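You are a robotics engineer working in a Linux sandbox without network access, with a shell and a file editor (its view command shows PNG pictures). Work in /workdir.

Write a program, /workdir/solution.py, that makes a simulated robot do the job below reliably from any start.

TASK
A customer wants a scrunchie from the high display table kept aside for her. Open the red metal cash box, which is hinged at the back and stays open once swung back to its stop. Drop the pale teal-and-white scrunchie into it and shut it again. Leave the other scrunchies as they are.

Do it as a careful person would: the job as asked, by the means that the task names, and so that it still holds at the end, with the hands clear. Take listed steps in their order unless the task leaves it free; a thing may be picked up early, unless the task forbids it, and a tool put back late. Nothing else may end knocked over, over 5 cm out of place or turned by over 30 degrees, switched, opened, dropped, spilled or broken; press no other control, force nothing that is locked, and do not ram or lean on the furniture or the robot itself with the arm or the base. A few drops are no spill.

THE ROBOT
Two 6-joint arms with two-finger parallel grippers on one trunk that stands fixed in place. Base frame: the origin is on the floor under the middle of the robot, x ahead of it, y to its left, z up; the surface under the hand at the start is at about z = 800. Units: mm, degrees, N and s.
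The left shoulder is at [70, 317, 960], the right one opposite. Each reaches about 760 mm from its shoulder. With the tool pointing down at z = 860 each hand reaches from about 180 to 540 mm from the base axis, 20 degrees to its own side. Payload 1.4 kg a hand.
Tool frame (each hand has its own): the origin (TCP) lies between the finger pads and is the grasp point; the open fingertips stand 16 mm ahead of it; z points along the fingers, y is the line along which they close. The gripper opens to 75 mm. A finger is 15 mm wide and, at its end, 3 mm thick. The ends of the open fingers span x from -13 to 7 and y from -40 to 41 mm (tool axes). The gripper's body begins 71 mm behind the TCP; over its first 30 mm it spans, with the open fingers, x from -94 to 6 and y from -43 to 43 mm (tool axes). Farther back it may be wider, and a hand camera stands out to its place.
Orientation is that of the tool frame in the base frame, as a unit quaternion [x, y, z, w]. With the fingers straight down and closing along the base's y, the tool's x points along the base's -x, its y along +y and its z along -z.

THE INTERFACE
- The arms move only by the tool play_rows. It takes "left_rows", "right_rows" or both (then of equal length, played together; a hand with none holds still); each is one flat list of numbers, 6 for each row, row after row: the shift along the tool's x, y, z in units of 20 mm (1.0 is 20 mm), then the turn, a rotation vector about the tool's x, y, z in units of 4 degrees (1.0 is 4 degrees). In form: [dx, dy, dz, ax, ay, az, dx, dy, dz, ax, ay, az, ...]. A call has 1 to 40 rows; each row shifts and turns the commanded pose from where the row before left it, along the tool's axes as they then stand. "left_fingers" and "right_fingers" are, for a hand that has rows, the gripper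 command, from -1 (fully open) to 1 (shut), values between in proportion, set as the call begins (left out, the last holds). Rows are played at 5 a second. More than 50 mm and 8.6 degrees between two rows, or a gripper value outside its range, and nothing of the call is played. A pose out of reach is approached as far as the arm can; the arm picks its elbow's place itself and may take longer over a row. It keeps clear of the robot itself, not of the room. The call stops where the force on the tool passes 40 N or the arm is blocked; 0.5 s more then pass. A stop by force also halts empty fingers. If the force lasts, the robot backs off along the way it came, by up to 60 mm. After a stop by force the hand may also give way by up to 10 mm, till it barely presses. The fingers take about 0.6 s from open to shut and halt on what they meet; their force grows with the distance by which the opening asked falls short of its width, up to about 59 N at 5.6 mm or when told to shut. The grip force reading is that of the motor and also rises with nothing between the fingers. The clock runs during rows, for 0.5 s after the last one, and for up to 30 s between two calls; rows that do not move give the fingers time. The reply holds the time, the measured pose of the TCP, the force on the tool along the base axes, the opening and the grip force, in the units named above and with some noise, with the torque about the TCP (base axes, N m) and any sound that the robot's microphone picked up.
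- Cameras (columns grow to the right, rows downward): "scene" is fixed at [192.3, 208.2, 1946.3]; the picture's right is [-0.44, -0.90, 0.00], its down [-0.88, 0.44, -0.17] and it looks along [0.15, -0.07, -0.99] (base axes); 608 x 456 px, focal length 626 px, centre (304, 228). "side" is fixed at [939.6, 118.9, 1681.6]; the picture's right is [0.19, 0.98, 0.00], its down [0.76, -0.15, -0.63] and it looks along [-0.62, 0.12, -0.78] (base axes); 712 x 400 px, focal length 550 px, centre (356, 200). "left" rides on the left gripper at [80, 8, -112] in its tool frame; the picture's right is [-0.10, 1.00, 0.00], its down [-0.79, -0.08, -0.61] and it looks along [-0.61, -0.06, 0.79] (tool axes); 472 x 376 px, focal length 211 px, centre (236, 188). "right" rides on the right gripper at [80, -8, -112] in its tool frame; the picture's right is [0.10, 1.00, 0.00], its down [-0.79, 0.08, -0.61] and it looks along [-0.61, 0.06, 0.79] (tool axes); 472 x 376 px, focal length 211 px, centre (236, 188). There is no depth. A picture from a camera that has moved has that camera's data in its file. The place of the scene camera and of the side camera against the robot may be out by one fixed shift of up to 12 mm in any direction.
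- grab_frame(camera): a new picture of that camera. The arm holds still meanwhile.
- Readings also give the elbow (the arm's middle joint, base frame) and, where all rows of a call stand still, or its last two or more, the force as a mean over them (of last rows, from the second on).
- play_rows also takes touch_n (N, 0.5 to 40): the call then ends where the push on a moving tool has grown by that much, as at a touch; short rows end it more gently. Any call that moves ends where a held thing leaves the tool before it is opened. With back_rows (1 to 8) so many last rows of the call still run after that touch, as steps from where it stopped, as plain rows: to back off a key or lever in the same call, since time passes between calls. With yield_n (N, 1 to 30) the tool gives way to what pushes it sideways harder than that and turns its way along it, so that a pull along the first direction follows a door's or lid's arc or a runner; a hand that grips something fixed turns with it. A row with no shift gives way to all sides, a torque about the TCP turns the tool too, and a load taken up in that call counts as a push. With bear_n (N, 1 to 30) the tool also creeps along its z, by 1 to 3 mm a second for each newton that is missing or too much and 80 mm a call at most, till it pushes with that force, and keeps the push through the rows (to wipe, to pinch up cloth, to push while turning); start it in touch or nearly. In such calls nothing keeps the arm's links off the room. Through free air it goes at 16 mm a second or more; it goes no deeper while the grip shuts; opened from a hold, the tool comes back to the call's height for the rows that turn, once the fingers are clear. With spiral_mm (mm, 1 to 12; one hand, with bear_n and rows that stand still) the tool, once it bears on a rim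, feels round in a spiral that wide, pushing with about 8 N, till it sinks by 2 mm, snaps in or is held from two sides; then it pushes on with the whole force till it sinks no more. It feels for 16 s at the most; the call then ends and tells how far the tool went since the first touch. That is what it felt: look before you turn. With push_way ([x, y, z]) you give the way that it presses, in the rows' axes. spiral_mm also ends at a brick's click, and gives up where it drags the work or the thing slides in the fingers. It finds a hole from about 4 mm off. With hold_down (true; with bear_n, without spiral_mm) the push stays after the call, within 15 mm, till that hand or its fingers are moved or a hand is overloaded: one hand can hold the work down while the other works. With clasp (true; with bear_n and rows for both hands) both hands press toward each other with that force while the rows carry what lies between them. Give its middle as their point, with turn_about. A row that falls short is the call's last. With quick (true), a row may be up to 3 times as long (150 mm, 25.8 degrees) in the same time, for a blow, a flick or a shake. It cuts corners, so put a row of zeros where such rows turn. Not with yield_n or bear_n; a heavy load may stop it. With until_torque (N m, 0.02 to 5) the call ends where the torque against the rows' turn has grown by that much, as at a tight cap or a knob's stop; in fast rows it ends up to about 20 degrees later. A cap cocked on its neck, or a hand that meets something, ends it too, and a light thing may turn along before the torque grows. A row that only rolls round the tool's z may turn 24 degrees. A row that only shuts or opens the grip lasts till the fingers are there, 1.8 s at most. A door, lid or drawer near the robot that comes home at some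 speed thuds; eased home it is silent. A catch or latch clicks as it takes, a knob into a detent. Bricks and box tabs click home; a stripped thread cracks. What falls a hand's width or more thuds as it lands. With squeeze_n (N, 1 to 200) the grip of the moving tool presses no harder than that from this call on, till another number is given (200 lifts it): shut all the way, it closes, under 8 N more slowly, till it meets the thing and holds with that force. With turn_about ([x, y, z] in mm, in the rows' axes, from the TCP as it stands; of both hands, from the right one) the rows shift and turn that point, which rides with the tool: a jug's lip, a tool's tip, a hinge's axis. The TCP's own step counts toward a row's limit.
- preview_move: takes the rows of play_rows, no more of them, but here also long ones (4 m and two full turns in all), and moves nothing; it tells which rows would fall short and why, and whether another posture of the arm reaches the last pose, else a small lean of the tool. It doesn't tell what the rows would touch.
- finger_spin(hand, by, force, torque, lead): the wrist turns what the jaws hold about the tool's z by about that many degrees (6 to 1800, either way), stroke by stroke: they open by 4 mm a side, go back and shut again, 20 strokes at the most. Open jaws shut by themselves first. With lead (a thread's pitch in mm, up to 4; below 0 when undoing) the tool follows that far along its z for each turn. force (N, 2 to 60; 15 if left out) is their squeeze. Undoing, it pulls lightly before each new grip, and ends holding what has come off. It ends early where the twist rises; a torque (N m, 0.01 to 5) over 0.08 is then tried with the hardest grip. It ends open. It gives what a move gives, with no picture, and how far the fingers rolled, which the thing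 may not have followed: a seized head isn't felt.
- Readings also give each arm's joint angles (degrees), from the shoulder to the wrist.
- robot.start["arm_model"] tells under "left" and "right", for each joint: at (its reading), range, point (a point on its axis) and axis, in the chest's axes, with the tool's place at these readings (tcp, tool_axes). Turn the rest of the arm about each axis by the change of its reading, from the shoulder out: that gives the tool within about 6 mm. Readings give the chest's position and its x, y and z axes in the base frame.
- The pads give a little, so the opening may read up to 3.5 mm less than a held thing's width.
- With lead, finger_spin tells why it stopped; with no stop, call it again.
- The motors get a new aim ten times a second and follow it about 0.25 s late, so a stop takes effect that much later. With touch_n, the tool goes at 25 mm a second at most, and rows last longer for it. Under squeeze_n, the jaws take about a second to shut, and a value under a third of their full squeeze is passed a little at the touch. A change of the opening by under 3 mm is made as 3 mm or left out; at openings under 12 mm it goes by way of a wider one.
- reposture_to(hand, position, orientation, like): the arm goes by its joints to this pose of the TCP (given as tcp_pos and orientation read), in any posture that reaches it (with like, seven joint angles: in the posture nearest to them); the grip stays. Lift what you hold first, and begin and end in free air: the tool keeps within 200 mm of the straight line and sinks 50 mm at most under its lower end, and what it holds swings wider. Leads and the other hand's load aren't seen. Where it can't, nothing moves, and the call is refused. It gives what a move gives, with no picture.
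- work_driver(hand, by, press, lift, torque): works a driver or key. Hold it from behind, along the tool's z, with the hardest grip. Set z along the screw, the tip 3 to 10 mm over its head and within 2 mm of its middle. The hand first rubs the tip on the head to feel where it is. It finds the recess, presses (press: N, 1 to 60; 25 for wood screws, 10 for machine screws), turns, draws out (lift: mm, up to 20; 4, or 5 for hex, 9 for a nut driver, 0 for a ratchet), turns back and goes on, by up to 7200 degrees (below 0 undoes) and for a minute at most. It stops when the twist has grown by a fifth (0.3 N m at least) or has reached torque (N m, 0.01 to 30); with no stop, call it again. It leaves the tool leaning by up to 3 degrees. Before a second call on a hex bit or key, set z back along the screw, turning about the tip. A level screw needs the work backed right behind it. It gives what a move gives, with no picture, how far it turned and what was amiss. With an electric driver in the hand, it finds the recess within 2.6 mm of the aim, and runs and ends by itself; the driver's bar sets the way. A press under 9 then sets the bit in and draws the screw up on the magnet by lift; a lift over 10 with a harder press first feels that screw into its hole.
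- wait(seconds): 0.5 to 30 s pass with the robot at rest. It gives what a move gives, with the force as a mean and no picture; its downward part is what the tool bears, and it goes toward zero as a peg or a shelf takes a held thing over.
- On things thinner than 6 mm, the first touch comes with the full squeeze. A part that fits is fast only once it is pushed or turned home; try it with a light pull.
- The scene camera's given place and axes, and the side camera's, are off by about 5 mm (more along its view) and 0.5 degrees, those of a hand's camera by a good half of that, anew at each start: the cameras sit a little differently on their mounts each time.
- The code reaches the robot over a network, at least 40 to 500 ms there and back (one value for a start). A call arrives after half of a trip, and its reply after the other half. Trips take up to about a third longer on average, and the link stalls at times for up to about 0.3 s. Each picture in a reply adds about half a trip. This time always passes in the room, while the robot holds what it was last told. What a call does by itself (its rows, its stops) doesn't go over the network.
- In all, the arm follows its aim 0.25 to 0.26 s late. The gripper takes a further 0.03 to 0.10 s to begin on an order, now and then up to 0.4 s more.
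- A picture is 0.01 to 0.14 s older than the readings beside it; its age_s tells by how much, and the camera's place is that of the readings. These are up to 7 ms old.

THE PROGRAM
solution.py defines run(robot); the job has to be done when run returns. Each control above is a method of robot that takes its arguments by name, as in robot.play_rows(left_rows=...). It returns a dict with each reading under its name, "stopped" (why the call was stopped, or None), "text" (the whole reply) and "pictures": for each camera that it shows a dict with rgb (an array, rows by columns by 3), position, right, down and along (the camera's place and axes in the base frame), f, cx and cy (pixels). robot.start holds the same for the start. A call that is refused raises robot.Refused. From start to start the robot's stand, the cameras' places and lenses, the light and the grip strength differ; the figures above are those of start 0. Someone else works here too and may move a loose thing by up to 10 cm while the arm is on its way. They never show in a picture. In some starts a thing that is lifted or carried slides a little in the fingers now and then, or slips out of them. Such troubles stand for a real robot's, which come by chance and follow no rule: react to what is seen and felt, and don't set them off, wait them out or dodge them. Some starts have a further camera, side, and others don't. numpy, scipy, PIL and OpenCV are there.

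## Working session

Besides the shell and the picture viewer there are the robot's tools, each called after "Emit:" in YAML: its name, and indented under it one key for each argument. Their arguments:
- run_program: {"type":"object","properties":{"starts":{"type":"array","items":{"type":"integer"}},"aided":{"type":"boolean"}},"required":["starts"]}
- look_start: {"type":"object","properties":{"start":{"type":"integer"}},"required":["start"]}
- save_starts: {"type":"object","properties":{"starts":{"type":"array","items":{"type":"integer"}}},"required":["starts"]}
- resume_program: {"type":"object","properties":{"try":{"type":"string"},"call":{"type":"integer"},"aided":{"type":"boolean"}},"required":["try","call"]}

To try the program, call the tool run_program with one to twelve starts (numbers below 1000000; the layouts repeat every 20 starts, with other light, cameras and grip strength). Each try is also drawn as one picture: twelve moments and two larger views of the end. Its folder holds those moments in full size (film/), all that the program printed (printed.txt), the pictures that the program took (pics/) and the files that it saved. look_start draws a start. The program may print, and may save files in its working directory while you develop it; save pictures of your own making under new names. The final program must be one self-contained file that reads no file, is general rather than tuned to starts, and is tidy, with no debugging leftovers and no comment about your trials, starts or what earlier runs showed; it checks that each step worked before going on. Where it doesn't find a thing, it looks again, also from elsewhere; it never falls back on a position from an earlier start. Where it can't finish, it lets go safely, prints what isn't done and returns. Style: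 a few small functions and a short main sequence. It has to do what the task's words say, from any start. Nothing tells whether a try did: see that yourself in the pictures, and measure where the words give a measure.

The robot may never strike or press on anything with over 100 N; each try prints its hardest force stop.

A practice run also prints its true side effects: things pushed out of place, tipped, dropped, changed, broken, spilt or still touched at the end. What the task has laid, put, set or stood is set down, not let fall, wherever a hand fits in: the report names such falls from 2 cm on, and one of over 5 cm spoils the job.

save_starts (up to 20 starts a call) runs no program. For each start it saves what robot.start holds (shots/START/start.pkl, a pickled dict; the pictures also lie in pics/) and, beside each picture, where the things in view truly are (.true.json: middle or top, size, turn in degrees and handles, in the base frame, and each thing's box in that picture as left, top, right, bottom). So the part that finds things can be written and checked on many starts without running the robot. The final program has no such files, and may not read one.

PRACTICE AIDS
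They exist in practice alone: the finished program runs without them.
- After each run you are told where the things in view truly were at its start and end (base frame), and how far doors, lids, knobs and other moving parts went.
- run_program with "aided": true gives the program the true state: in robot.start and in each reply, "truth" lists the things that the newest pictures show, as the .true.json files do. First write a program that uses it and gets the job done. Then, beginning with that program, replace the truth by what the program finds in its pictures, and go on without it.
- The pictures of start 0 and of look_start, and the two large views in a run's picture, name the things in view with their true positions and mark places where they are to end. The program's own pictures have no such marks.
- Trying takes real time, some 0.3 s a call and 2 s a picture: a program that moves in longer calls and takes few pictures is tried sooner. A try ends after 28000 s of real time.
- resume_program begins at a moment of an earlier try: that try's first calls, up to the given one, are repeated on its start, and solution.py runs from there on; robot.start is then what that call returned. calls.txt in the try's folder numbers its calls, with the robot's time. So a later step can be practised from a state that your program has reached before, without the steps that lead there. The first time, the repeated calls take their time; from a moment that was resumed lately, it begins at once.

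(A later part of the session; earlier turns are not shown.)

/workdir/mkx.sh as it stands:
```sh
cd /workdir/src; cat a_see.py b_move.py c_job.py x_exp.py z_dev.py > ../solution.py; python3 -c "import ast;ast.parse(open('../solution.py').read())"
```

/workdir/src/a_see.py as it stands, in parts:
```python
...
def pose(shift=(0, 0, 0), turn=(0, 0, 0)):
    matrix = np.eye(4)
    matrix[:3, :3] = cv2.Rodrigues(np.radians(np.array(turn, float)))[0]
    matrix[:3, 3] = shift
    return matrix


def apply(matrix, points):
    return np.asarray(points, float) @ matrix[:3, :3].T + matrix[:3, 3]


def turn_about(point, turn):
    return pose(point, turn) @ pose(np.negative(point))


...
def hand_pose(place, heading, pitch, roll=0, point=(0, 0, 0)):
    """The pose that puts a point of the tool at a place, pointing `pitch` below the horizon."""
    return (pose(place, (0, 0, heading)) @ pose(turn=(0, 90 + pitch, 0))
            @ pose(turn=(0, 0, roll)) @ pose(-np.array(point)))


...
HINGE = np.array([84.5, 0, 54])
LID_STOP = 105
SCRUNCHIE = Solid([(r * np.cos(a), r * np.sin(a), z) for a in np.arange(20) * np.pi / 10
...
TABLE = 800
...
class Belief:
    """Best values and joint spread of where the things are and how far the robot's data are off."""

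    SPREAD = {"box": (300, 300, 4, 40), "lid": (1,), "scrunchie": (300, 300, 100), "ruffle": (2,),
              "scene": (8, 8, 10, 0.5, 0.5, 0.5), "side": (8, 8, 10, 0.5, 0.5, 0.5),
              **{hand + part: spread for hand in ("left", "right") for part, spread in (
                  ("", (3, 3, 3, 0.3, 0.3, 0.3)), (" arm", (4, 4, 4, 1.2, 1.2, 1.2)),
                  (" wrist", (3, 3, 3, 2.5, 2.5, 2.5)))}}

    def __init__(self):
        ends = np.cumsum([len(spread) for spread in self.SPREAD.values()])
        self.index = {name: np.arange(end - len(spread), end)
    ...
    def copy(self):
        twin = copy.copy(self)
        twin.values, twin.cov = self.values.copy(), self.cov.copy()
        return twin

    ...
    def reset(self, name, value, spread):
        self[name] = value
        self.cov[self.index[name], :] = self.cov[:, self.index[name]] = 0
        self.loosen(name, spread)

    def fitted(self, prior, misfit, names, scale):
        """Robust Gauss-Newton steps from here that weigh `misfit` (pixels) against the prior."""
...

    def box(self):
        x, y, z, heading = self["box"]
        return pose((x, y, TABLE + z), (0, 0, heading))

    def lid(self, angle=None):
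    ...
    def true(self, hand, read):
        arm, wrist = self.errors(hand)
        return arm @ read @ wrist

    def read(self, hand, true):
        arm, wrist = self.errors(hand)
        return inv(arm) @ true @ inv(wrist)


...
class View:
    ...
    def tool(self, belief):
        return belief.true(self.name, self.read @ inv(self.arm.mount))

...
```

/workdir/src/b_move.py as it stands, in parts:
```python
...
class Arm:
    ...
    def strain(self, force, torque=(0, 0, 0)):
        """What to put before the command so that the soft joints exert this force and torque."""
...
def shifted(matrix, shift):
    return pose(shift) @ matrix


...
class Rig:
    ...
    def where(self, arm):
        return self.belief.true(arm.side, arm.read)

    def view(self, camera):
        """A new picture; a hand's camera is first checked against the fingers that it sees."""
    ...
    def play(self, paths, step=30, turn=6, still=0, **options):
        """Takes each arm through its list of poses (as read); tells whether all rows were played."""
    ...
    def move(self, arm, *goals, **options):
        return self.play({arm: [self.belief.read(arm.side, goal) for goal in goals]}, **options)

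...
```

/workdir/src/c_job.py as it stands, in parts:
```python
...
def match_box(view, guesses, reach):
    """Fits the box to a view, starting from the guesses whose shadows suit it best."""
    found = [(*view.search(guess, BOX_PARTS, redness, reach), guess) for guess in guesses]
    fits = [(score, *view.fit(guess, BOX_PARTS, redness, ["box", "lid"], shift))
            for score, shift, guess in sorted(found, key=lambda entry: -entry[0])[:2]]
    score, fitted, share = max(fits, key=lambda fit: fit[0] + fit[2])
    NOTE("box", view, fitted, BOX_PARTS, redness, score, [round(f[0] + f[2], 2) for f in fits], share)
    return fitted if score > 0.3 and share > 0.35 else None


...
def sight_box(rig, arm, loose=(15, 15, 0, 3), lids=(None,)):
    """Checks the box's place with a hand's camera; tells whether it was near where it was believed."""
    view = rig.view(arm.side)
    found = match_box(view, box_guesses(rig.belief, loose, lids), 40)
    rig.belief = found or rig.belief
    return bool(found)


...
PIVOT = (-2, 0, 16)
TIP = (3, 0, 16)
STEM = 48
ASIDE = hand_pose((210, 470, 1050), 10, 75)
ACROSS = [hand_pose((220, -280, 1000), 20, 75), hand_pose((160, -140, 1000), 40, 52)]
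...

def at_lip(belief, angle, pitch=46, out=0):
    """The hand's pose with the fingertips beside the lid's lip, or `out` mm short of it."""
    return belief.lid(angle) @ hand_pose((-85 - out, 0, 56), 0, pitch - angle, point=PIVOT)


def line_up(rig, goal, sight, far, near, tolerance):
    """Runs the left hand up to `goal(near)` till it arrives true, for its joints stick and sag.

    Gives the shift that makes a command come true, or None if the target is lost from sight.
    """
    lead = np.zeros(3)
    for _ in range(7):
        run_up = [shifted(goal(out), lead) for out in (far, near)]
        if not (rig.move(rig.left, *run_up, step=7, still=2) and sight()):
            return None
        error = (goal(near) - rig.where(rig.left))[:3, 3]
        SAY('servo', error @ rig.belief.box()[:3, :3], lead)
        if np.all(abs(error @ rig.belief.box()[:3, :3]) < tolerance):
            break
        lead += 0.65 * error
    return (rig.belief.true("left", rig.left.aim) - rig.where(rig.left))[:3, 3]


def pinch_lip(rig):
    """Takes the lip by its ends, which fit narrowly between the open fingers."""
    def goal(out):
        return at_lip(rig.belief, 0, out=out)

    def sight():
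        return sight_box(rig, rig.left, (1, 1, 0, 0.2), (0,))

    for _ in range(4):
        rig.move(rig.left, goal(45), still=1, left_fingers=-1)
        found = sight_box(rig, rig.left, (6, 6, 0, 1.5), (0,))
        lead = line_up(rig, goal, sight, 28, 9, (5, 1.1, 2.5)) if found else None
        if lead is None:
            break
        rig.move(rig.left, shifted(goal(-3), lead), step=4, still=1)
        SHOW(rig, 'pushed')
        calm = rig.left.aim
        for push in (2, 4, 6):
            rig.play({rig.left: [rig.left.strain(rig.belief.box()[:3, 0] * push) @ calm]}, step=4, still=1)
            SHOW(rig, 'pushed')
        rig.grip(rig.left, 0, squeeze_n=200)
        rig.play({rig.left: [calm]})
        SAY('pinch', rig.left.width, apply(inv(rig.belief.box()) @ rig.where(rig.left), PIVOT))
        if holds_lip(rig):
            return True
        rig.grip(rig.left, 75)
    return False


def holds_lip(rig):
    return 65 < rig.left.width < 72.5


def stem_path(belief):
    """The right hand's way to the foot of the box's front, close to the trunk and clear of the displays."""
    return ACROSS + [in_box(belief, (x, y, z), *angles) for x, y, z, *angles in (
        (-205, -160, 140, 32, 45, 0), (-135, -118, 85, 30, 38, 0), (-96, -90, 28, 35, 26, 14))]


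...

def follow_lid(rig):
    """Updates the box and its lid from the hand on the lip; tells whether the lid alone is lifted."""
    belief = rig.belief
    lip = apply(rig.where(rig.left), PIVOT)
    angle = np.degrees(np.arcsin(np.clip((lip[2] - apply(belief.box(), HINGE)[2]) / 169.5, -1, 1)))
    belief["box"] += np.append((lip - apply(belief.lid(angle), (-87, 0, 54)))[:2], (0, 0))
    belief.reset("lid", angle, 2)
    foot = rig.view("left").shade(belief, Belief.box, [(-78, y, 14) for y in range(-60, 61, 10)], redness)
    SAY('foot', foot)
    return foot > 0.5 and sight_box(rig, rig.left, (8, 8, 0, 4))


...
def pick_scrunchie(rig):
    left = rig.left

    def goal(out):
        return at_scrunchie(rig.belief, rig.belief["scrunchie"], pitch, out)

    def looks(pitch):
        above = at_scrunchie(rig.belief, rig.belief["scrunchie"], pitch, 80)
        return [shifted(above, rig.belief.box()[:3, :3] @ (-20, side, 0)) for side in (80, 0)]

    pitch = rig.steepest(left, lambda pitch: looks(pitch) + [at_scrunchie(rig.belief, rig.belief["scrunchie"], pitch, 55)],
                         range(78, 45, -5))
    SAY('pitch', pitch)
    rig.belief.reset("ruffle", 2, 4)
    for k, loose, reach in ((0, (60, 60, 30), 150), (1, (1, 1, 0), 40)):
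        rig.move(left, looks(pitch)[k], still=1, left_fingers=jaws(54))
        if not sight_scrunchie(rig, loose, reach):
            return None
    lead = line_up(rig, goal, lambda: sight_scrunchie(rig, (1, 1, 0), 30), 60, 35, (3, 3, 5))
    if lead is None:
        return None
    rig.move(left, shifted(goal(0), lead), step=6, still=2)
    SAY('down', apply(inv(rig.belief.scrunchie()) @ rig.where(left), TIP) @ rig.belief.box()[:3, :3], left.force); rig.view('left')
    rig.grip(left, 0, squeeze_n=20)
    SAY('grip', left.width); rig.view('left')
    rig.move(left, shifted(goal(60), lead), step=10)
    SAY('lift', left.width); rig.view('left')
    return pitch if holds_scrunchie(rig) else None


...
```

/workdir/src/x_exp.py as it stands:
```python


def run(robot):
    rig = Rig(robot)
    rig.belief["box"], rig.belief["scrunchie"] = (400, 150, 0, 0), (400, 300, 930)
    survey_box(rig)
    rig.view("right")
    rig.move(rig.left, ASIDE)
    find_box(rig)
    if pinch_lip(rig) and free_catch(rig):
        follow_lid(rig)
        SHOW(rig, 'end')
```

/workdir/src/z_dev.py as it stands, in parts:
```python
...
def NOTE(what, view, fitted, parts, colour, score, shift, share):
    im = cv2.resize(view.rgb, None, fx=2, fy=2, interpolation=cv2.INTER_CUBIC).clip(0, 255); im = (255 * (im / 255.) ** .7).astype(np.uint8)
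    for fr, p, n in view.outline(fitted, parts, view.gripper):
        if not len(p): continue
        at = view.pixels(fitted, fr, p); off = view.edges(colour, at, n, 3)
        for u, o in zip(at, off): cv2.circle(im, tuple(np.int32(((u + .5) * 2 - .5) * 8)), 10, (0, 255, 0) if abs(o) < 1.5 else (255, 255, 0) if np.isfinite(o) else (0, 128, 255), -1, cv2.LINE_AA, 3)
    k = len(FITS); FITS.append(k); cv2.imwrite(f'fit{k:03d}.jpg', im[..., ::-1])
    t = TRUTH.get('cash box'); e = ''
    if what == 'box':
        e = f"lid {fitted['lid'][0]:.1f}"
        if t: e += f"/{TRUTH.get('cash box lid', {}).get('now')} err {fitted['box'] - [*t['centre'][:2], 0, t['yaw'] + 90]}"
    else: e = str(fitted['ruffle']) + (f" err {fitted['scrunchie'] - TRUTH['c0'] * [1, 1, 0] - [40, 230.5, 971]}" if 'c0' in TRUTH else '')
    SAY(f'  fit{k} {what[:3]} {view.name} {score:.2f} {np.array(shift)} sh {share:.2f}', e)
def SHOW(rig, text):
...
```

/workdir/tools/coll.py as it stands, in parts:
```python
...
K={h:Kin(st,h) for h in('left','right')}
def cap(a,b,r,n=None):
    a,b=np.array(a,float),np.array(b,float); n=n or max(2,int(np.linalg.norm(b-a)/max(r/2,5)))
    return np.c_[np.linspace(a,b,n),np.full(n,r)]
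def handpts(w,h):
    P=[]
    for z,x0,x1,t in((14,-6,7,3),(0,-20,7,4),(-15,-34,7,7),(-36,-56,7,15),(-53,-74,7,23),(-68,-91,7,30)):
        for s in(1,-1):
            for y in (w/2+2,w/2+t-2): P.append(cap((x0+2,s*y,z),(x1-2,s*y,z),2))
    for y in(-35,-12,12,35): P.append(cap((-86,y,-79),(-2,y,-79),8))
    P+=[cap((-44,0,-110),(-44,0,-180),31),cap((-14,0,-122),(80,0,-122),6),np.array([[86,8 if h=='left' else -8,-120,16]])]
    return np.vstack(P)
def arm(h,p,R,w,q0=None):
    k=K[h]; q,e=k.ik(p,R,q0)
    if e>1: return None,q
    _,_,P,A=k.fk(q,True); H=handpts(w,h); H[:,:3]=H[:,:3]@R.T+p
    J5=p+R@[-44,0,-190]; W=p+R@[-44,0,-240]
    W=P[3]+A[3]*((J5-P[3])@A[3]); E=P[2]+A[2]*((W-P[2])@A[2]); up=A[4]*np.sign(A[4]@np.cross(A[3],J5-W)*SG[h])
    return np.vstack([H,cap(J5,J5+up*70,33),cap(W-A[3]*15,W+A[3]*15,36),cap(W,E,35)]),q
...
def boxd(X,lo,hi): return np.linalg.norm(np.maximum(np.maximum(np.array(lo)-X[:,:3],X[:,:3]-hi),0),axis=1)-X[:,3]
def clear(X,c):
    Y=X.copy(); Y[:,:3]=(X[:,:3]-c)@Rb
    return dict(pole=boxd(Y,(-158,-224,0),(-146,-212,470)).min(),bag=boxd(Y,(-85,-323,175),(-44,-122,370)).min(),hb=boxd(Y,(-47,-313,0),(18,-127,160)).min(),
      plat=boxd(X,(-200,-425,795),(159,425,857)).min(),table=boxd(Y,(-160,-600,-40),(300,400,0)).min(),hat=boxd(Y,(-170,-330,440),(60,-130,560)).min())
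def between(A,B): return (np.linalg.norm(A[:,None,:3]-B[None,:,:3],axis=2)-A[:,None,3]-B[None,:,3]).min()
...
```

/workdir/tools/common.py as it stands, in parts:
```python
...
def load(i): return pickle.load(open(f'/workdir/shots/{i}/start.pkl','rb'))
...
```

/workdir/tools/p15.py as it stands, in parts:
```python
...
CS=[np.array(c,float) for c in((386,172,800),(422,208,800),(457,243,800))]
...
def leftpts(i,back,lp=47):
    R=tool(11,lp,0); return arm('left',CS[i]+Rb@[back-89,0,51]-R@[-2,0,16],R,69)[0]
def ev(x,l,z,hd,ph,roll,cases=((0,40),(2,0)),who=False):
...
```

```bash
cd /workdir/tools; python3 - <<'E'
import re
s=open('coll.py').read()
s=s.replace("    for y in(-35,-12,12,35): P.append(cap((-86,y,-79),(-2,y,-79),8))","    for y in(-35,-12,12,35): P.append(cap((-86,y,-79),(-2,y,-79),8))\n    if w<20: P+=[cap((-86,y,-64),(2,y,-64),4) for y in(-39,39)]")
open('coll.py','w').write(s)
E
cat > p16.py <<'E'
from p15 import *
def parts(i,back,x,l,z,hd,ph,roll):
    c=CS[i]; R=tool(11+hd,ph,roll); p=c+Rb@[x+back,l,z]-R@[3,0,16]; A,q=arm('right',p,R,0,np.array([55,44,110,-40,96,11+roll*.9]))
    T=(A[:,:3]-p)@R; LA=leftpts(i,back)
    d=boxd(A,(-200,-425,795),(159,425,857)); k=d.argmin()
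    D=np.linalg.norm(A[:,None,:3]-LA[None,:,:3],axis=2)-A[:,None,3]-LA[None,:,3]; a,b=np.unravel_index(D.argmin(),D.shape)
    print(i,back,(hd,ph,roll),'q',q,'plat',round(d[k]),T[k],A[k,3],'left',round(D.min()),T[a],(LA[b,:3]-c)@Rb-[back,0,0],'table',ev(x,l,z,hd,ph,roll,((i,back),))['table'])
for i,back in((0,0),(0,30),(0,60),(1,0),(1,30),(2,0)):
    for v in((10,20,88),(18,20,88),(14,20,98)): parts(i,back,-79,-18,20,*v)
E
python3 p16.py; cd ..; python3 - <<'E'
import json,numpy as np,glob
from scipy.spatial.transform import Rotation as Rot
Rb=Rot.from_euler('z',11,degrees=True).as_matrix()
for s in (0,1):
    seen={}
    for f in glob.glob(f'shots/{s}/pics/*.true.json'):
        d=json.load(open(f)); d=d if isinstance(d,list) else d.get('things',d)
        for t in d: seen[(t['name'],tuple(t.get('centre',t.get('top',[0,0,0]))))]=t
    c=[np.array(k[1]) for k in seen if k[0]=='cash box'][0]*[1,1,0]+[0,0,800]
    print(s,[(k[0],((np.array(k[1])-c)@Rb).round().tolist(),t.get('size'),t.get('yaw')) for k,t in seen.items() if np.linalg.norm(((np.array(k[1])-c))[:2])<480 and 'scrun' not in k[0]])
E
```

```text
0 0 (10, 20, 88) q [ 72.  42. 131. -53. 137. 111.] plat -16 [  86.   -8. -120.] 16.0 left 1 [-20.  39. -64.] [-130.  -48.   84.] table 7.6
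0 0 (18, 20, 88) q [ 68.  42. 134. -61. 127. 104.] plat -16 [  86.   -8. -120.] 16.0 left -1 [ -9.  39. -64.] [-130.  -48.   84.] table 7.0
0 0 (14, 20, 98) q [ 71.  44. 133. -59. 132. 117.] plat -7 [ -44.   -0. -180.] 31.0 left 1 [ -9.  39. -64.] [-130.  -48.   84.] table -4.0
0 30 (10, 20, 88) q [ 68.  44. 127. -53. 133. 108.] plat 7 [ -44.   -0. -190.] 33.0 left 1 [-20.  39. -64.] [-130.  -48.   84.] table 6.8
0 30 (18, 20, 88) q [ 64.  44. 130. -60. 123. 102.] plat 11 [  86.   -8. -120.] 16.0 left -1 [ -9.  39. -64.] [-130.  -48.   84.] table 6.8
0 30 (14, 20, 98) q [ 66.  45. 129. -58. 128. 115.] plat 4 [ -44.   -0. -190.] 33.0 left 1 [ -9.  39. -64.] [-130.  -48.   84.] table -4.0
0 60 (10, 20, 88) q [ 64.  46. 122. -52. 130. 106.] plat 25 [ -67.    7. -242.] 36.0 left 1 [-20.  39. -64.] [-130.  -48.   84.] table 6.8
0 60 (18, 20, 88) q [ 61.  45. 125. -58. 120. 100.] plat 27 [ -57.    2. -244.] 36.0 left -1 [ -9.  39. -64.] [-130.  -48.   84.] table 6.8
0 60 (14, 20, 98) q [ 63.  47. 124. -56. 125. 113.] plat 17 [ -62.    7. -243.] 36.0 left 1 [ -9.  39. -64.] [-130.  -48.   84.] table -4.0
1 0 (10, 20, 88) q [ 69.  47. 119. -47. 134. 109.] plat 10 [ -44.   -0. -190.] 33.0 left 1 [-20.  39. -64.] [-130.  -48.   84.] table 7.6
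1 0 (18, 20, 88) q [ 65.  46. 122. -54. 124. 102.] plat 18 [  86.   -8. -120.] 16.0 left -1 [ -9.  39. -64.] [-130.  -48.   84.] table 7.0
1 0 (14, 20, 98) q [ 67.  48. 121. -52. 129. 115.] plat 8 [ -44.   -0. -190.] 33.0 left 1 [ -9.  39. -64.] [-130.  -48.   84.] table -4.0
1 30 (10, 20, 88) q [ 65.  49. 114. -46. 131. 106.] plat 28 [ -68.    7. -242.] 36.0 left 1 [-20.  39. -64.] [-130.  -48.   84.] table 6.8
1 30 (18, 20, 88) q [ 62.  48. 117. -52. 121. 100.] plat 31 [ -58.    3. -244.] 36.0 left -1 [ -9.  39. -64.] [-130.  -48.   84.] table 6.8
1 30 (14, 20, 98) q [ 64.  50. 116. -51. 126. 113.] plat 20 [ -63.    8. -243.] 36.0 left 1 [ -9.  39. -64.] [-130.  -48.   84.] table -4.0
2 0 (10, 20, 88) q [ 66.  52. 105. -40. 132. 107.] plat 30 [ -69.    8. -242.] 36.0 left 1 [-20.  39. -64.] [-130.  -48.   84.] table 7.6
2 0 (18, 20, 88) q [ 63.  52. 109. -47. 122. 101.] plat 35 [ -59.    3. -244.] 36.0 left -1 [ -9.  39. -64.] [-130.  -48.   84.] table 7.0
2 0 (14, 20, 98) q [ 65.  53. 108. -45. 127. 114.] plat 24 [ -63.    9. -243.] 36.0 left 1 [ -9.  39. -64.] [-130.  -48.   84.] table -4.0
0 [('cash box', [0.0, 0.0, 26.0], [250.0, 168.0, 53.0], -79.0), ('zip pouch', [-33.0, -409.0, 57.0], [176.0, 41.0, 115.0], 100.0), ('quilted handbag', [-14.0, -219.0, 80.0], [186.0, 64.0, 160.0], 100.0), ('woven shoulder bag', [-65.0, -223.0, 272.0], [201.0, 41.0, 194.0], 100.0), ('pedestal tray', [119.0, 273.0, 73.0], [268.0, 268.0, 146.0], 100.0), ('visor', [158.0, -402.0, 36.0], [172.0, 261.0, 72.0], 96.0)]
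1 [('cash box', [0.0, 0.0, 26.0], [250.0, 168.0, 53.0], -79.0), ('zip pouch', [-33.0, -409.0, 57.0], [176.0, 41.0, 115.0], 100.0), ('quilted handbag', [-15.0, -219.0, 80.0], [186.0, 64.0, 160.0], 100.0), ('visor', [158.0, -402.0, 36.0], [172.0, 261.0, 72.0], 96.0), ('woven shoulder bag', [-65.0, -224.0, 272.0], [201.0, 41.0, 194.0], 100.0), ('pedestal tray', [118.0, 273.0, 73.0], [268.0, 268.0, 146.0], 100.0)]
```

```bash
cd /workdir/tools; cat > p17.py <<'E'
from coll import *
from functools import lru_cache
CS=[np.array(c,float) for c in((386,172,800),(422,208,800),(457,243,800))]
def T(t):
    R=Rot.from_euler('y',t,degrees=True).as_matrix(); e=np.array([75.7,0,0]); return R,e-R@e
@lru_cache(None)
def leftpts(i,t,lp=49):
    Q,o=T(t); R=tool(11,lp+t,0); return arm('left',CS[i]+Rb@(Q@[-89,0,51]+o)-R@[-2,0,16],R,69)[0]
def ev(t,x,l,z,hd,ph,roll,lay=(0,2)):
    out=[]; Q,o=T(t)
    for i in lay:
        c,LA=CS[i],leftpts(i,round(t,1))
        R=tool(11+hd,ph,roll); p=c+Rb@(Q@[x,l,z]+o)-R@[3,0,16]; A,q=arm('right',p,R,0,np.array([55,44,110,-40,96,11+roll*.9]))
        if A is None: return None
        far=(A[:,:3]-p)@R[:,2]<-30
        d=clear(A,c); d['table']=clear(A[far],c)['table']; d['left']=between(A,LA)
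        Y=A.copy(); Y[:,:3]=((A[:,:3]-c)@Rb-o)@Q
        d['box']=boxd(Y[far],(-84,-125,0),(83,125,82)).min(); del d['hat']
        d['trunk']=(np.hypot(A[:,0],A[:,1])-A[:,3]-30).min()
        d['lim']=np.minimum(q-K['right'].rng[:,0],K['right'].rng[:,1]-q).min()
        out.append(d)
    return {n:round(min(d[n] for d in out)) for n in out[0]}
def path(W,n=4):
    W=np.array(W,float)
    for a,b in zip(W,W[1:]):
        r=[ev(*(a+(b-a)*t)) for t in np.linspace(0,1,n)]
        print(b,{n:round(min(d[n] for d in r)) for n in r[0]} if all(r) else r)
    print()
if __name__=='__main__':
  for t in(0,4,7,10):
    for v in((18,16,17,88),(18,16,21,88),(12,16,24,88),(18,24,19,84)):
        print(t,v,ev(t,-78,-14,*v))
E
python3 p17.py
```

```text
0 (18, 16, 17, 88) {'pole': 76, 'bag': 94, 'hb': 65, 'plat': -16, 'table': 0, 'left': 4, 'box': 20, 'trunk': 64, 'lim': 15}
0 (18, 16, 21, 88) {'pole': 76, 'bag': 89, 'hb': 61, 'plat': -16, 'table': 7, 'left': -2, 'box': 18, 'trunk': 68, 'lim': 12}
0 (12, 16, 24, 88) {'pole': 76, 'bag': 89, 'hb': 58, 'plat': -15, 'table': 5, 'left': -1, 'box': 16, 'trunk': 71, 'lim': 10}
0 (18, 24, 19, 84) {'pole': 62, 'bag': 81, 'hb': 49, 'plat': -16, 'table': 3, 'left': -1, 'box': 9, 'trunk': 87, 'lim': 22}
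4 (18, 16, 17, 88) {'pole': 76, 'bag': 84, 'hb': 64, 'plat': -15, 'table': 11, 'left': 9, 'box': 22, 'trunk': 65, 'lim': 15}
4 (18, 16, 21, 88) {'pole': 76, 'bag': 78, 'hb': 60, 'plat': -6, 'table': 17, 'left': 3, 'box': 20, 'trunk': 69, 'lim': 12}
4 (12, 16, 24, 88) {'pole': 76, 'bag': 79, 'hb': 57, 'plat': -5, 'table': 16, 'left': 3, 'box': 19, 'trunk': 72, 'lim': 10}
4 (18, 24, 19, 84) {'pole': 60, 'bag': 70, 'hb': 47, 'plat': -16, 'table': 14, 'left': 4, 'box': 11, 'trunk': 89, 'lim': 23}
7 (18, 16, 17, 88) {'pole': 76, 'bag': 76, 'hb': 62, 'plat': -7, 'table': 19, 'left': 14, 'box': 23, 'trunk': 67, 'lim': 15}
7 (18, 16, 21, 88) {'pole': 76, 'bag': 70, 'hb': 58, 'plat': 2, 'table': 25, 'left': 7, 'box': 22, 'trunk': 71, 'lim': 12}
7 (12, 16, 24, 88) {'pole': 75, 'bag': 71, 'hb': 56, 'plat': 3, 'table': 24, 'left': 7, 'box': 20, 'trunk': 73, 'lim': 10}
7 (18, 24, 19, 84) {'pole': 59, 'bag': 62, 'hb': 45, 'plat': -8, 'table': 22, 'left': 8, 'box': 13, 'trunk': 90, 'lim': 23}
10 (18, 16, 17, 88) {'pole': 76, 'bag': 68, 'hb': 60, 'plat': 1, 'table': 27, 'left': 17, 'box': 25, 'trunk': 69, 'lim': 15}
10 (18, 16, 21, 88) {'pole': 76, 'bag': 62, 'hb': 56, 'plat': 10, 'table': 33, 'left': 12, 'box': 23, 'trunk': 72, 'lim': 12}
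10 (12, 16, 24, 88) {'pole': 74, 'bag': 63, 'hb': 54, 'plat': 11, 'table': 31, 'left': 11, 'box': 22, 'trunk': 75, 'lim': 10}
10 (18, 24, 19, 84) {'pole': 57, 'bag': 54, 'hb': 43, 'plat': 0, 'table': 30, 'left': 12, 'box': 15, 'trunk': 92, 'lim': 23}
```

```bash
cd /workdir/tools; cat > p18.py <<'E'
from p17 import *
from multiprocessing import Pool
from scipy.optimize import minimize
import p17
p17.round=lambda v,n=2:round(v,n)
WT=dict(pole=.6,bag=.4,hb=.7,plat=.9,table=1.1,left=1,box=1.4,lim=1.5,trunk=1)
sc=lambda d:min(v*WT[n] for n,v in d.items()) if d else -99
def job(k):
    t,l,x0=k
    r=minimize(lambda v:-sc(ev(t,-77.5,l,12,*v)),x0,method='Nelder-Mead',options=dict(maxfev=80,initial_simplex=np.r_[[x0],x0+np.diag([5,4,12])]))
    return t,l,r.x.round(),round(-r.fun,1),{n:round(v) for n,v in (ev(t,-77.5,l,12,*r.x) or {}).items()}
if __name__=='__main__':
    keys=[(t,l,np.array(x0,float)) for t in(5,9) for l in(-18,-30) for x0 in((33,15,30),(28,17,55),(45,18,-80))]
    with Pool(2) as P:
        for r in P.map(job,keys): print(*r)
E
time python3 p18.py
```

```text
5 -18 [35.  9. 41.] 7.9 {'pole': 47, 'bag': 59, 'hb': 34, 'plat': 9, 'table': 10, 'left': 8, 'box': 6, 'trunk': 108, 'lim': 6}
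5 -18 [35.  9. 41.] 7.9 {'pole': 47, 'bag': 59, 'hb': 34, 'plat': 9, 'table': 10, 'left': 8, 'box': 6, 'trunk': 108, 'lim': 6}
5 -18 [ 55.  19. -90.] 12.1 {'pole': 50, 'bag': 82, 'hb': 18, 'plat': 16, 'table': 11, 'left': 13, 'box': 18, 'trunk': 101, 'lim': 19}
5 -30 [34. 10. 37.] 10.9 {'pole': 47, 'bag': 57, 'hb': 37, 'plat': 12, 'table': 13, 'left': 11, 'box': 8, 'trunk': 108, 'lim': 7}
5 -30 [34. 10. 37.] 10.9 {'pole': 47, 'bag': 57, 'hb': 36, 'plat': 12, 'table': 13, 'left': 11, 'box': 8, 'trunk': 108, 'lim': 7}
5 -30 [ 52.  22. -90.] 16.3 {'pole': 53, 'bag': 76, 'hb': 23, 'plat': 21, 'table': 15, 'left': 16, 'box': 19, 'trunk': 100, 'lim': 22}
9 -18 [37.  8. 41.] 9.2 {'pole': 42, 'bag': 51, 'hb': 29, 'plat': 10, 'table': 19, 'left': 9, 'box': 7, 'trunk': 114, 'lim': 6}
9 -18 [36.  8. 40.] 9.1 {'pole': 43, 'bag': 51, 'hb': 30, 'plat': 10, 'table': 19, 'left': 9, 'box': 7, 'trunk': 113, 'lim': 6}
9 -18 [ 52.  16. -77.] 18.9 {'pole': 51, 'bag': 87, 'hb': 27, 'plat': 21, 'table': 17, 'left': 19, 'box': 20, 'trunk': 97, 'lim': 16}
9 -30 [36. 10. 35.] 13.2 {'pole': 41, 'bag': 47, 'hb': 31, 'plat': 15, 'table': 24, 'left': 13, 'box': 9, 'trunk': 115, 'lim': 9}
9 -30 [36. 10. 35.] 13.0 {'pole': 41, 'bag': 46, 'hb': 31, 'plat': 14, 'table': 24, 'left': 13, 'box': 9, 'trunk': 115, 'lim': 9}
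9 -30 [ 51.  17. -75.] 21.9 {'pole': 42, 'bag': 82, 'hb': 31, 'plat': 24, 'table': 20, 'left': 22, 'box': 20, 'trunk': 99, 'lim': 18}
real	0m55.708s
user	1m38.663s
sys	0m9.670s
```

```bash
cd /workdir/tools; cat > p19.py <<'E'
from p17 import *
for v in((12,-78,-14,18,16,21,88),(12,-78,-14,18,22,21,85),(12,-78,-14,18,16,23,88),(14,-78,-14,18,16,21,88),(12,-78,-8,18,16,21,88)): print(v,ev(*v))
for t in(12,18):
  path([(t,-205,-160,140-t*4.8,32,45,0),(t,-190,-120,100-t*4.6,28,38,60),(t,-160,-90,70-t*4,24,28,88),(t,-115,-40,25-t*1,18,22,88),(t,-100,-20,16,16,21,88),(12,-78,-14,18,16,21,88)])
E
python3 p19.py
```

```text
(12, -78, -14, 18, 16, 21, 88) {'pole': 74, 'bag': 57, 'hb': 54, 'plat': 16, 'table': 38, 'left': 14, 'box': 24, 'trunk': 74, 'lim': 12}
(12, -78, -14, 18, 22, 21, 85) {'pole': 59, 'bag': 48, 'hb': 43, 'plat': 11, 'table': 38, 'left': 12, 'box': 17, 'trunk': 89, 'lim': 20}
(12, -78, -14, 18, 16, 23, 88) {'pole': 73, 'bag': 54, 'hb': 52, 'plat': 20, 'table': 41, 'left': 11, 'box': 23, 'trunk': 76, 'lim': 11}
(14, -78, -14, 18, 16, 21, 88) {'pole': 73, 'bag': 52, 'hb': 53, 'plat': 21, 'table': 43, 'left': 16, 'box': 25, 'trunk': 75, 'lim': 13}
(12, -78, -8, 18, 16, 21, 88) {'pole': 77, 'bag': 58, 'hb': 56, 'plat': 15, 'table': 38, 'left': 13, 'box': 24, 'trunk': 72, 'lim': 12}
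[  12. -190. -120.   45.   28.   38.   60.] {'pole': -2, 'bag': 66, 'hb': 118, 'plat': 66, 'table': 131, 'left': 89, 'box': 122, 'trunk': 43, 'lim': 26}
[  12. -160.  -90.   22.   24.   28.   88.] {'pole': 12, 'bag': 71, 'hb': 104, 'plat': 25, 'table': 79, 'left': 77, 'box': 99, 'trunk': 43, 'lim': 13}
[  12. -115.  -40.   13.   18.   22.   88.] {'pole': 15, 'bag': 70, 'hb': 85, 'plat': 20, 'table': 45, 'left': 34, 'box': 58, 'trunk': 63, 'lim': 12}
[  12. -100.  -20.   16.   16.   21.   88.] {'pole': 50, 'bag': 64, 'hb': 75, 'plat': 18, 'table': 42, 'left': 26, 'box': 46, 'trunk': 58, 'lim': 11}
[ 12. -78. -14.  18.  16.  21.  88.] {'pole': 70, 'bag': 57, 'hb': 54, 'plat': 16, 'table': 38, 'left': 14, 'box': 24, 'trunk': 58, 'lim': 11}

[  18. -190. -120.   17.   28.   38.   60.] {'pole': -6, 'bag': 60, 'hb': 114, 'plat': 67, 'table': 130, 'left': 106, 'box': 125, 'trunk': 46, 'lim': 26}
[  18. -160.  -90.   -2.   24.   28.   88.] {'pole': 8, 'bag': 68, 'hb': 102, 'plat': 26, 'table': 79, 'left': 93, 'box': 103, 'trunk': 46, 'lim': 13}
[  18. -115.  -40.    7.   18.   22.   88.] {'pole': 14, 'bag': 58, 'hb': 80, 'plat': 26, 'table': 58, 'left': 40, 'box': 61, 'trunk': 66, 'lim': 12}
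[  18. -100.  -20.   16.   16.   21.   88.] {'pole': 49, 'bag': 47, 'hb': 69, 'plat': 33, 'table': 58, 'left': 27, 'box': 49, 'trunk': 63, 'lim': 11}
[ 12. -78. -14.  18.  16.  21.  88.] {'pole': 70, 'bag': 47, 'hb': 54, 'plat': 16, 'table': 38, 'left': 14, 'box': 24, 'trunk': 63, 'lim': 11}
```

```bash
cd /workdir/tools; cat > p19.py <<'E'
from p17 import *
def flat(t,W):
    Q,o=T(t); return [(t,*((np.array(w[:3])-o)@Q),*w[3:]) for w in W]
Q,o=T(12); print(Q@[-78,-14,18]+o)
path(flat(12,[(-205,-160,140,32,45,0),(-180,-85,120,32,38,45),(-150,-50,80,24,27,88),(-105,-22,54,17,21,88),(*(Q@[-78,-14,18]+o),16,21,88)]))
path(flat(12,[(-215,-130,150,34,45,15),(-175,-70,110,30,34,70),(-140,-40,70,22,25,88),(-105,-22,54,17,21,88)]))
E
python3 p19.py; cat > p20.py <<'E'
from p17 import *
# from the base-frame waypoint to the first box-frame waypoint
for i in(0,2):
    c=CS[i]; a=(np.array([160,-140,1000.]),40,52,0); b=(c+Rb@[-180,-85,120],43,38,45); q=None
    for s in np.linspace(0,1,5):
        p,hd,ph,ro=[u+(v-u)*s for u,v in zip(a,b)]; R=tool(hd,ph,ro); A,q=arm('right',p-R@[3,0,16]*s,R,0,q)
        print(i,s,q,{k:round(v) for k,v in clear(A,c).items()},round(between(A,leftpts(i,12))),round((np.hypot(A[:,0],A[:,1])-A[:,3]-30).min()))
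E
python3 p20.py
```

```text
[-71. -14.  50.]
[  12. -199.  -85.   64.   32.   38.   45.] {'pole': 20, 'bag': 78, 'hb': 122, 'plat': 80, 'table': 152, 'left': 61, 'box': 125, 'trunk': 36, 'lim': 36}
[  12. -162.  -50.   31.   24.   27.   88.] {'pole': 24, 'bag': 71, 'hb': 111, 'plat': 26, 'table': 87, 'left': 56, 'box': 96, 'trunk': 36, 'lim': 11}
[  12. -112.  -22.   15.   17.   21.   88.] {'pole': 48, 'bag': 69, 'hb': 85, 'plat': 20, 'table': 45, 'left': 31, 'box': 57, 'trunk': 53, 'lim': 11}
[ 12. -78. -14.  18.  16.  21.  88.] {'pole': 68, 'bag': 57, 'hb': 54, 'plat': 16, 'table': 38, 'left': 14, 'box': 24, 'trunk': 53, 'lim': 11}

[  12. -192.  -70.   55.   30.   34.   70.] {'pole': 24, 'bag': 76, 'hb': 124, 'plat': 65, 'table': 139, 'left': 60, 'box': 118, 'trunk': 26, 'lim': 30}
[  12. -150.  -40.   24.   22.   25.   88.] {'pole': 33, 'bag': 71, 'hb': 107, 'plat': 19, 'table': 72, 'left': 51, 'box': 88, 'trunk': 41, 'lim': 10}
[  12. -112.  -22.   15.   17.   21.   88.] {'pole': 56, 'bag': 70, 'hb': 85, 'plat': 19, 'table': 45, 'left': 31, 'box': 57, 'trunk': 53, 'lim': 10}

0 0.0 [ 68. -43. 132.  57. 107.  22.] {'pole': 95, 'bag': 149, 'hb': 223, 'plat': 127, 'table': 217, 'hat': 120} 209 120
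0 0.25 [ 68. -36. 135.  43. 107.  32.] {'pole': 65, 'bag': 128, 'hb': 198, 'plat': 112, 'table': 191, 'hat': 108} 169 107
0 0.5 [ 68. -28. 137.  29. 108.  42.] {'pole': 39, 'bag': 110, 'hb': 172, 'plat': 100, 'table': 166, 'hat': 101} 134 93
0 0.75 [ 68. -19. 139.  14. 109.  51.] {'pole': 20, 'bag': 93, 'hb': 148, 'plat': 91, 'table': 142, 'hat': 102} 98 51
0 1.0 [ 68.  -8. 139.   0. 110.  61.] {'pole': 24, 'bag': 78, 'hb': 122, 'plat': 80, 'table': 119, 'hat': 111} 61 36
2 0.0 [ 68. -43. 132.  57. 107.  22.] {'pole': 196, 'bag': 232, 'hb': 306, 'plat': 127, 'table': 270, 'hat': 196} 292 120
2 0.25 [ 65. -30. 133.  39. 106.  30.] {'pole': 140, 'bag': 191, 'hb': 259, 'plat': 117, 'table': 228, 'hat': 166} 231 114
2 0.5 [ 63. -16. 131.  23. 105.  38.] {'pole': 88, 'bag': 152, 'hb': 213, 'plat': 117, 'table': 187, 'hat': 136} 177 87
2 0.75 [ 62.  -2. 126.  10. 105.  47.] {'pole': 41, 'bag': 114, 'hb': 167, 'plat': 99, 'table': 150, 'hat': 115} 123 81
2 1.0 [ 62.  12. 118.  -1. 105.  57.] {'pole': 24, 'bag': 78, 'hb': 122, 'plat': 80, 'table': 119, 'hat': 108} 61 119
```

```bash
cd /workdir/tools; cat > p19.py <<'E'
from p17 import *
def flat(t,W):
    Q,o=T(t); return [(t,*((np.array(w[:3])-o)@Q),*w[3:]) for w in W]
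Q,o=T(12)
path(flat(12,[(-205,-150,140,32,45,0),(-170,-60,115,33,38,20),(-145,-36,78,23,27,88),(-110,-17,52,16,21,88),(*(Q@[-78,-6,18]+o),16,21,88)]),5)
R=Q.T@tool(16,21,88); z=R[:,2]; h,p=np.degrees(np.arctan2(z[1],z[0])),-np.degrees(np.arcsin(z[2])); print(h,p,Rot.from_matrix(tool(h,p,0).T@R).as_rotvec(degrees=True))
E
python3 p19.py
cd ../src; cp c_job.py c_job_v3.py; python3 - <<'E'
s=open('a_see.py').read()
s=s.replace('''"lid": (1,), "scrunchie"''','''"lid": (1,), "tilt": (0.05,),
              "scrunchie"''')
s=s.replace('''    def box(self):
        x, y, z, heading = self["box"]
        return pose((x, y, TABLE + z), (0, 0, heading))
''','''    def spot(self):
        x, y, z, heading = self["box"]
        return pose((x, y, TABLE + z), (0, 0, heading))

    def box(self):
        return self.spot() @ turn_about(HEEL, (0, self["tilt"][0], 0))
''')
s=s.replace("LID_STOP = 105","HEEL = np.array([75.7, 0, 0])\nLID_STOP = 105")
open('a_see.py','w').write(s)
s=open('c_job.py').read()
s=s.replace('''redness, ["box", "lid"], shift''','''redness, ["box", "lid", "tilt"], shift''')
s=s.replace("STEM = 48\n","TILT = 12\n")
s=s.replace("(-85 - out, 0, 56), 0, pitch","(-85 - out, 0, 53), 0, pitch").replace("def at_lip(belief, angle, pitch=46","def at_lip(belief, angle, pitch=47")
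s=s.replace('''def line_up(rig, goal, sight, far, near, tolerance):
    """Runs the left hand''','''def line_up(rig, arm, goal, sight, far, near, tolerance):
    """Runs a hand''')
s=s.replace("rig.move(rig.left, *run_up","rig.move(arm, *run_up").replace("error = (goal(near) - rig.where(rig.left))","error = (goal(near) - rig.where(arm))")
s=s.replace('''    return (rig.belief.true("left", rig.left.aim) - rig.where(rig.left))[:3, 3]''','''    return (rig.belief.true(arm.side, arm.aim) - rig.where(arm))[:3, 3]''')
s=s.replace("line_up(rig, goal, sight, 28","line_up(rig, rig.left, goal, sight, 28").replace("line_up(rig, goal, lambda","line_up(rig, left, goal, lambda")
s=s.replace("for push in (2, 4, 6):","for push in (2, 4):").replace("        SHOW(rig, 'pushed')\n        calm","        calm").replace("            SHOW(rig, 'pushed')\n","")
a=s.index("def stem_path"); b=s.index("def follow_lid")
s=s[:a]+'''def lip_angle(rig, axis):
    """How far the hand has lifted the lip, as a turn about the box's heel or hinge."""
    lip = apply(inv(rig.belief.spot()) @ rig.where(rig.left), PIVOT)
    arm = GRASP - axis
    return np.degrees(np.arcsin(np.clip((lip[2] - axis[2]) / norm(arm), -1, 1)) - np.arcsin(arm[2] / norm(arm)))


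def tilt_box(rig):
    """Lifts the box's front by the lip, which makes room for the right hand under the left."""
    left, belief = rig.left, rig.belief
    raised = belief.spot() @ turn_about(HEEL, (0, TILT, 0)) @ inv(belief.spot()) @ rig.where(left)
    lead = (0, 0, 20)
    for _ in range(3):
        rig.move(left, shifted(raised, lead), step=8, turn=3, still=2)
        error = (raised - rig.where(left))[2, 3]
        SHOW(rig, f'tilt {error:.1f}')
        if error < 4:
            break
        lead += np.array([0, 0, error])
    belief.reset("tilt", lip_angle(rig, HEEL), 1.5)
    return sight_box(rig, left, (8, 8, 0, 3), (0,))


def stem_path(belief):
    """The right hand's way to the box's front, close to the trunk and clear of the displays."""
    return ACROSS + [belief.spot() @ hand_pose((x, y, z), *angles, TIP) for x, y, z, *angles in (
        (-205, -150, 140, 32, 45, 0), (-170, -60, 115, 33, 38, 20), (-145, -36, 78, 23, 27, 88))]


def stem_box(rig):
    """Sets the right hand's fingertips against the box's front, under the lip."""
    def goal(out):
        return rig.belief.spot() @ hand_pose(apply(inv(rig.belief.spot()) @ rig.belief.box(), (-78, -6, 18)),
                                             16, 21, 88, np.add(TIP, (0, 0, out)))

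    def sight():
        return sight_box(rig, rig.right, (0, 0, 0, 0))

    if not (rig.move(rig.right, *stem_path(rig.belief), still=1, right_fingers=1) and sight()):
        return False
    SHOW(rig, 'stem0')
    lead = line_up(rig, rig.right, goal, sight, 45, 22, (10, 6, 4))
    SHOW(rig, 'stem1'); rig.view('left')
    return lead is not None and rig.move(rig.right, shifted(goal(-5), lead), step=5, still=1)


def pry(rig):
    """Lifts the lip against the right hand, which holds the box down by friction."""
    left, right, axes = rig.left, rig.right, rig.belief.box()[:3, :3]
    calm = {arm: arm.aim for arm in (left, right)}
    SHOW(rig, 'stem2'); rig.view('left'); rig.view('right')
    for pull in range(5, 33, 3):
        height = left.read[2, 3]
        done = rig.play({left: [left.strain(axes @ (-pull, 0, 0.68 * pull)) @ calm[left]],
                         right: [right.strain(axes @ (pull, 0, -0.45 * pull)) @ calm[right]]}, step=5, turn=2, still=1)
        SHOW(rig, f'pull {pull}')
        if not done or not holds_lip(rig) or left.read[2, 3] - height > 9:
            break
    rig.play({left: [shifted(left.read, (0, 0, 10))], right: [right.read]}, step=10, still=1)
    SHOW(rig, f'pull end')


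def free_catch(rig):
    """The catch outweighs the box, so it takes both hands to free it."""
    tilt_box(rig)
    if stem_box(rig):
        pry(rig)
    rig.move(rig.right, rig.where(rig.right) @ pose((0, 0, -35)), step=8, still=1)
    SHOW(rig, f'pull back')
    rig.belief.reset("tilt", 0, 0.05)
    rig.move(rig.right, *stem_path(rig.belief)[::-1], step=20)
    return holds_lip(rig)


'''+s[b:]
s=s.replace("TIP = (3, 0, 16)\n","TIP = (3, 0, 16)\nGRASP = np.array([-88, 0, 51])\n")
s=s.replace("angle = np.degrees(np.arcsin(np.clip((lip[2] - apply(belief.box(), HINGE)[2]) / 169.5, -1, 1)))","angle = lip_angle(rig, HINGE)").replace("(-87, 0, 54)","GRASP")
open('c_job.py','w').write(s)
s=open('z_dev.py').read()
s=s.replace('''e = f"lid {fitted['lid'][0]:.1f}"''','''e = f"tilt {fitted['tilt'][0]:.1f} lid {fitted['lid'][0]:.1f}"''')
open('z_dev.py','w').write(s)
E
cd ..; sh mkx.sh
```

```text
[  12. -189.  -60.   61.   33.   38.   20.] {'pole': 34, 'bag': 61, 'hb': 115, 'plat': 62, 'table': 146, 'left': 42, 'box': 120, 'trunk': 58, 'lim': 41}
[  12. -156.  -36.   30.   23.   27.   88.] {'pole': 45, 'bag': 61, 'hb': 105, 'plat': 26, 'table': 84, 'left': 37, 'box': 92, 'trunk': 49, 'lim': 9}
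[  12. -117.  -17.   12.   16.   21.   88.] {'pole': 60, 'bag': 73, 'hb': 93, 'plat': 18, 'table': 44, 'left': 37, 'box': 63, 'trunk': 44, 'lim': 9}
[ 12. -78.  -6.  18.  16.  21.  88.] {'pole': 76, 'bag': 58, 'hb': 57, 'plat': 15, 'table': 38, 'left': 12, 'box': 24, 'trunk': 44, 'lim': 9}

15.121072749501705 9.43645575795972 [-0. -0. 85.]
```

Emit:
run_program:
  starts: [1]
  aided: true

```text
start 1: the program ran to its end; ended at 66 s after 36 calls; force stops 0; side effects: float box was pushed out of place; float box lid is still touched; picture: runs/027_start1/film.png
truly, at the start (base frame, mm): scrunchie middle [497.0, 473.0, 971.0], turned -10.0 degrees; cash box middle [457.0, 243.0, 826.0], turned -79.0 degrees; shoe riser middle [515.0, -407.0, 828.0], turned 100.0 degrees; sneaker middle [516.0, -412.0, 904.0], turned 94.0 degrees; zip pouch middle [503.0, -165.0, 857.0], turned 100.0 degrees; sneaker middle [656.0, -400.0, 848.0], turned 92.0 degrees; scrunchie middle [458.0, 502.0, 943.0], turned -110.0 degrees; scrunchie middle [489.0, 601.0, 943.0], turned -160.0 degrees; sweater on a hanger middle [156.0, 942.0, 941.0], turned 86.0 degrees; sweater on a hanger middle [111.0, 945.0, 941.0], turned 86.0 degrees; quilted handbag middle [484.0, 25.0, 880.0], turned 100.0 degrees; sweater on a hanger middle [65.0, 949.0, 941.0], turned 86.0 degrees; visor middle [689.0, -121.0, 836.0], turned 96.0 degrees; woven shoulder bag middle [436.0, 11.0, 1072.0], turned 100.0 degrees; pedestal tray middle [521.0, 534.0, 873.0], turned 100.0 degrees; scrunchie middle [526.0, 563.0, 971.0], turned -60.0 degrees
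truly, at the end (base frame, mm): scrunchie middle [497.0, 473.0, 971.0], turned -10.0 degrees; cash box middle [448.0, 244.0, 845.0], turned -80.0 degrees; cash box lid middle [458.0, 246.0, 894.0], turned to 0.1 degrees (shut 0.0, open 105.0); quilted handbag middle [484.0, 25.0, 880.0], turned 100.0 degrees; woven shoulder bag middle [436.0, 11.0, 1072.0], turned 100.0 degrees; scrunchie middle [458.0, 502.0, 943.0], turned -110.0 degrees; scrunchie middle [558.0, 469.0, 943.0], turned 100.0 degrees; zip pouch middle [503.0, -165.0, 857.0], turned 100.0 degrees; sneaker middle [516.0, -412.0, 904.0], turned 94.0 degrees; pedestal tray middle [521.0, 534.0, 873.0], turned 100.0 degrees; shoe riser middle [515.0, -407.0, 828.0], turned 100.0 degrees; scrunchie middle [526.0, 563.0, 971.0], turned -60.0 degrees; scrunchie middle [489.0, 601.0, 943.0], turned -160.0 degrees; scrunchie middle [585.0, 565.0, 943.0], turned 150.0 degrees; sunglasses middle [633.0, 490.0, 826.0], turned 82.0 degrees; trucker cap middle [485.0, 47.0, 1292.0], turned 110.0 degrees
truly, parts that move: cash box lid turns from 0 (shut) to 105 (open) degrees: -0 at the start, -0 to 0.1 on the way, 0.1 at the end
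```

```bash
cd /workdir; cut -c1-220 runs/027_start1/out.txt | tail -n +4; ls runs/027_start1/pics/*.png | tail -8 | tr '\n' ' '
```

```text
  fit3 box left 0.59 [1.3] sh 0.75 tilt -0.0 lid -0.5/-0.0 err [ 7.5  2.4 -1.2 -1.2]
  fit4 box left 0.62 [1.1] sh 0.47 tilt 0.0 lid -0.3/-0.0 err [ 8.1  4.2 -1.3 -0.9]
servo [ 2.5 -0.5 -1.1] [0. 0. 0.]
pinch 69.8 [-87.5   0.1  50.1]
tilt -6.8  l [-88.3   1.2  87.1] F[-2.3  0.9 -8.7] w69.8 box [-1.8  1.3 18. ] 0.0 14 lid 0.1
  fit5 box left 0.51 [1.1] sh 0.58 tilt 11.7 lid -0.3/0.1 err [ 6.3 11.2 -1.1  0.2]
  fit6 box right 0.44 [1.1] sh 0.68 tilt 11.5 lid -0.2/0.1 err [ 6.9 11.8 -2.4  0. ]
stem0  l [-101.5   -5.5   53.3] F[-0.4  0.4 -7.4] w69.8 M[-1  0  0] h0p52 r [-156.5  -37.4   43.9] F[-0.1  0.2  2. ] w0.0 M[-1  0  1] h23p15 box [-5.5  1.4 18.3] 0.0 14 lid 0.1
  fit7 box right 0.37 [1.1] sh 0.71 tilt 11.5 lid -0.5/0.1 err [ 4.5 18.4 -1.6  1.2]
servo [-3.7  9.2  0.1] [0. 0. 0.]
  fit8 box right 0.43 [1.1] sh 0.67 tilt 11.5 lid -0.4/0.1 err [ 5.  18.5 -1.6  1.2]
servo [ 4.9 -4.6 -3.2] [-3.6  5.3  0.6]
stem1  l [-101.3   -5.    53.2] F[-0.4  0.2 -7. ] w69.8 M[-1  0  1] h0p52 r [-103.8   -7.1   25.1] F[-4.2 -4.6  1.5] w0.0 M[ 0 -1  0] h15p10 box [-5.5  1.4 18.3] 0.0 14 lid 0.1
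stem2  l [-101.1   -5.    53.4] F[ 0.2  1.2 -8.1] w69.8 M[-3  1 -1] h0p52 r [-84.3   7.5  15. ] F[-6.7 -4.6  1. ] w0.0 M[ 1 -1 -1] h17p10 box [-5.3  2.4 18.3] 0.0 14 lid 0.1
pull 5  l [-102.4   -5.1   54.6] F[ 6.5  0.1 -7.2] w69.8 M[-1  2  0] h-0p52 r [-72.1 -14.6  -9.9] F[-4.3 -0.6  0. ] w0.0 M[ 1 -1  0] h14p13 box [-5.3  2.4 18.3] -1.0 15 lid 0.1
pull 8  l [-105.3   -5.2   54.6] F[ 6.8  0.9 -9.6] w69.8 M[-1  2  0] h-0p53 r [-69.2 -20.2 -13.4] F[-6.7 -0.8  1.4] w0.0 M[ 0 -1 -1] h13p14 box [-7.6  1.8 18.9] 0.0 15 lid 0.1
  ! 31 stopped in row 5 (left hand): the arm was blocked (arm near the other arm); the commanded pose is no
pull 11  l [-104.6   -5.    52.2] F[ 1.1 -0.4 -2.8] w69.8 M[2 0 0] h0p53 r [-72.7 -16.4 -14.6] F[-0.1 -0.4 -0.1] w0.0 M[ 1 -1  0] h14p14 box [-8.4  2.  17.7] 0.0 14 lid 0.1
pull end  l [-105.9   -4.7   53.6] F[ 0.7  0.3 -9.2] w69.8 M[-1  1 -1] h0p53 r [-72.7 -16.5 -14.7] F[-1.6 -0.6  0.1] w0.0 M[0 0 0] h14p14 box [-9.3  2.2 17.5] 0.0 15 lid 0.1
pull back  l [-106.3   -4.6   53.5] F[ 0.6  1.2 -7.8] w69.8 M[ 0 -1 -1] h0p54 r [-100.4  -30.2  -14.3] F[ 4.   4.6 -3.1] w0.0 M[-1  1  0] h13p15 box [-9.3  2.2 17.5] 0.0 15 lid 0.1
foot 0.105948076
end  l [-88.5   0.1  88.5] F[-0.7  1.6 -7. ] w69.8 box [-8.6  2.9 19. ] -1.0 14 lid 0.1
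runs/027_start1/pics/021_left.png runs/027_start1/pics/025_right.png runs/027_start1/pics/027_right.png runs/027_start1/pics/030_right.png runs/027_start1/pics/031_left.png runs/027_start1/pics/033_left.png runs/027_start1/pics/034_right.png runs/027_start1/pics/045_left.png 
```

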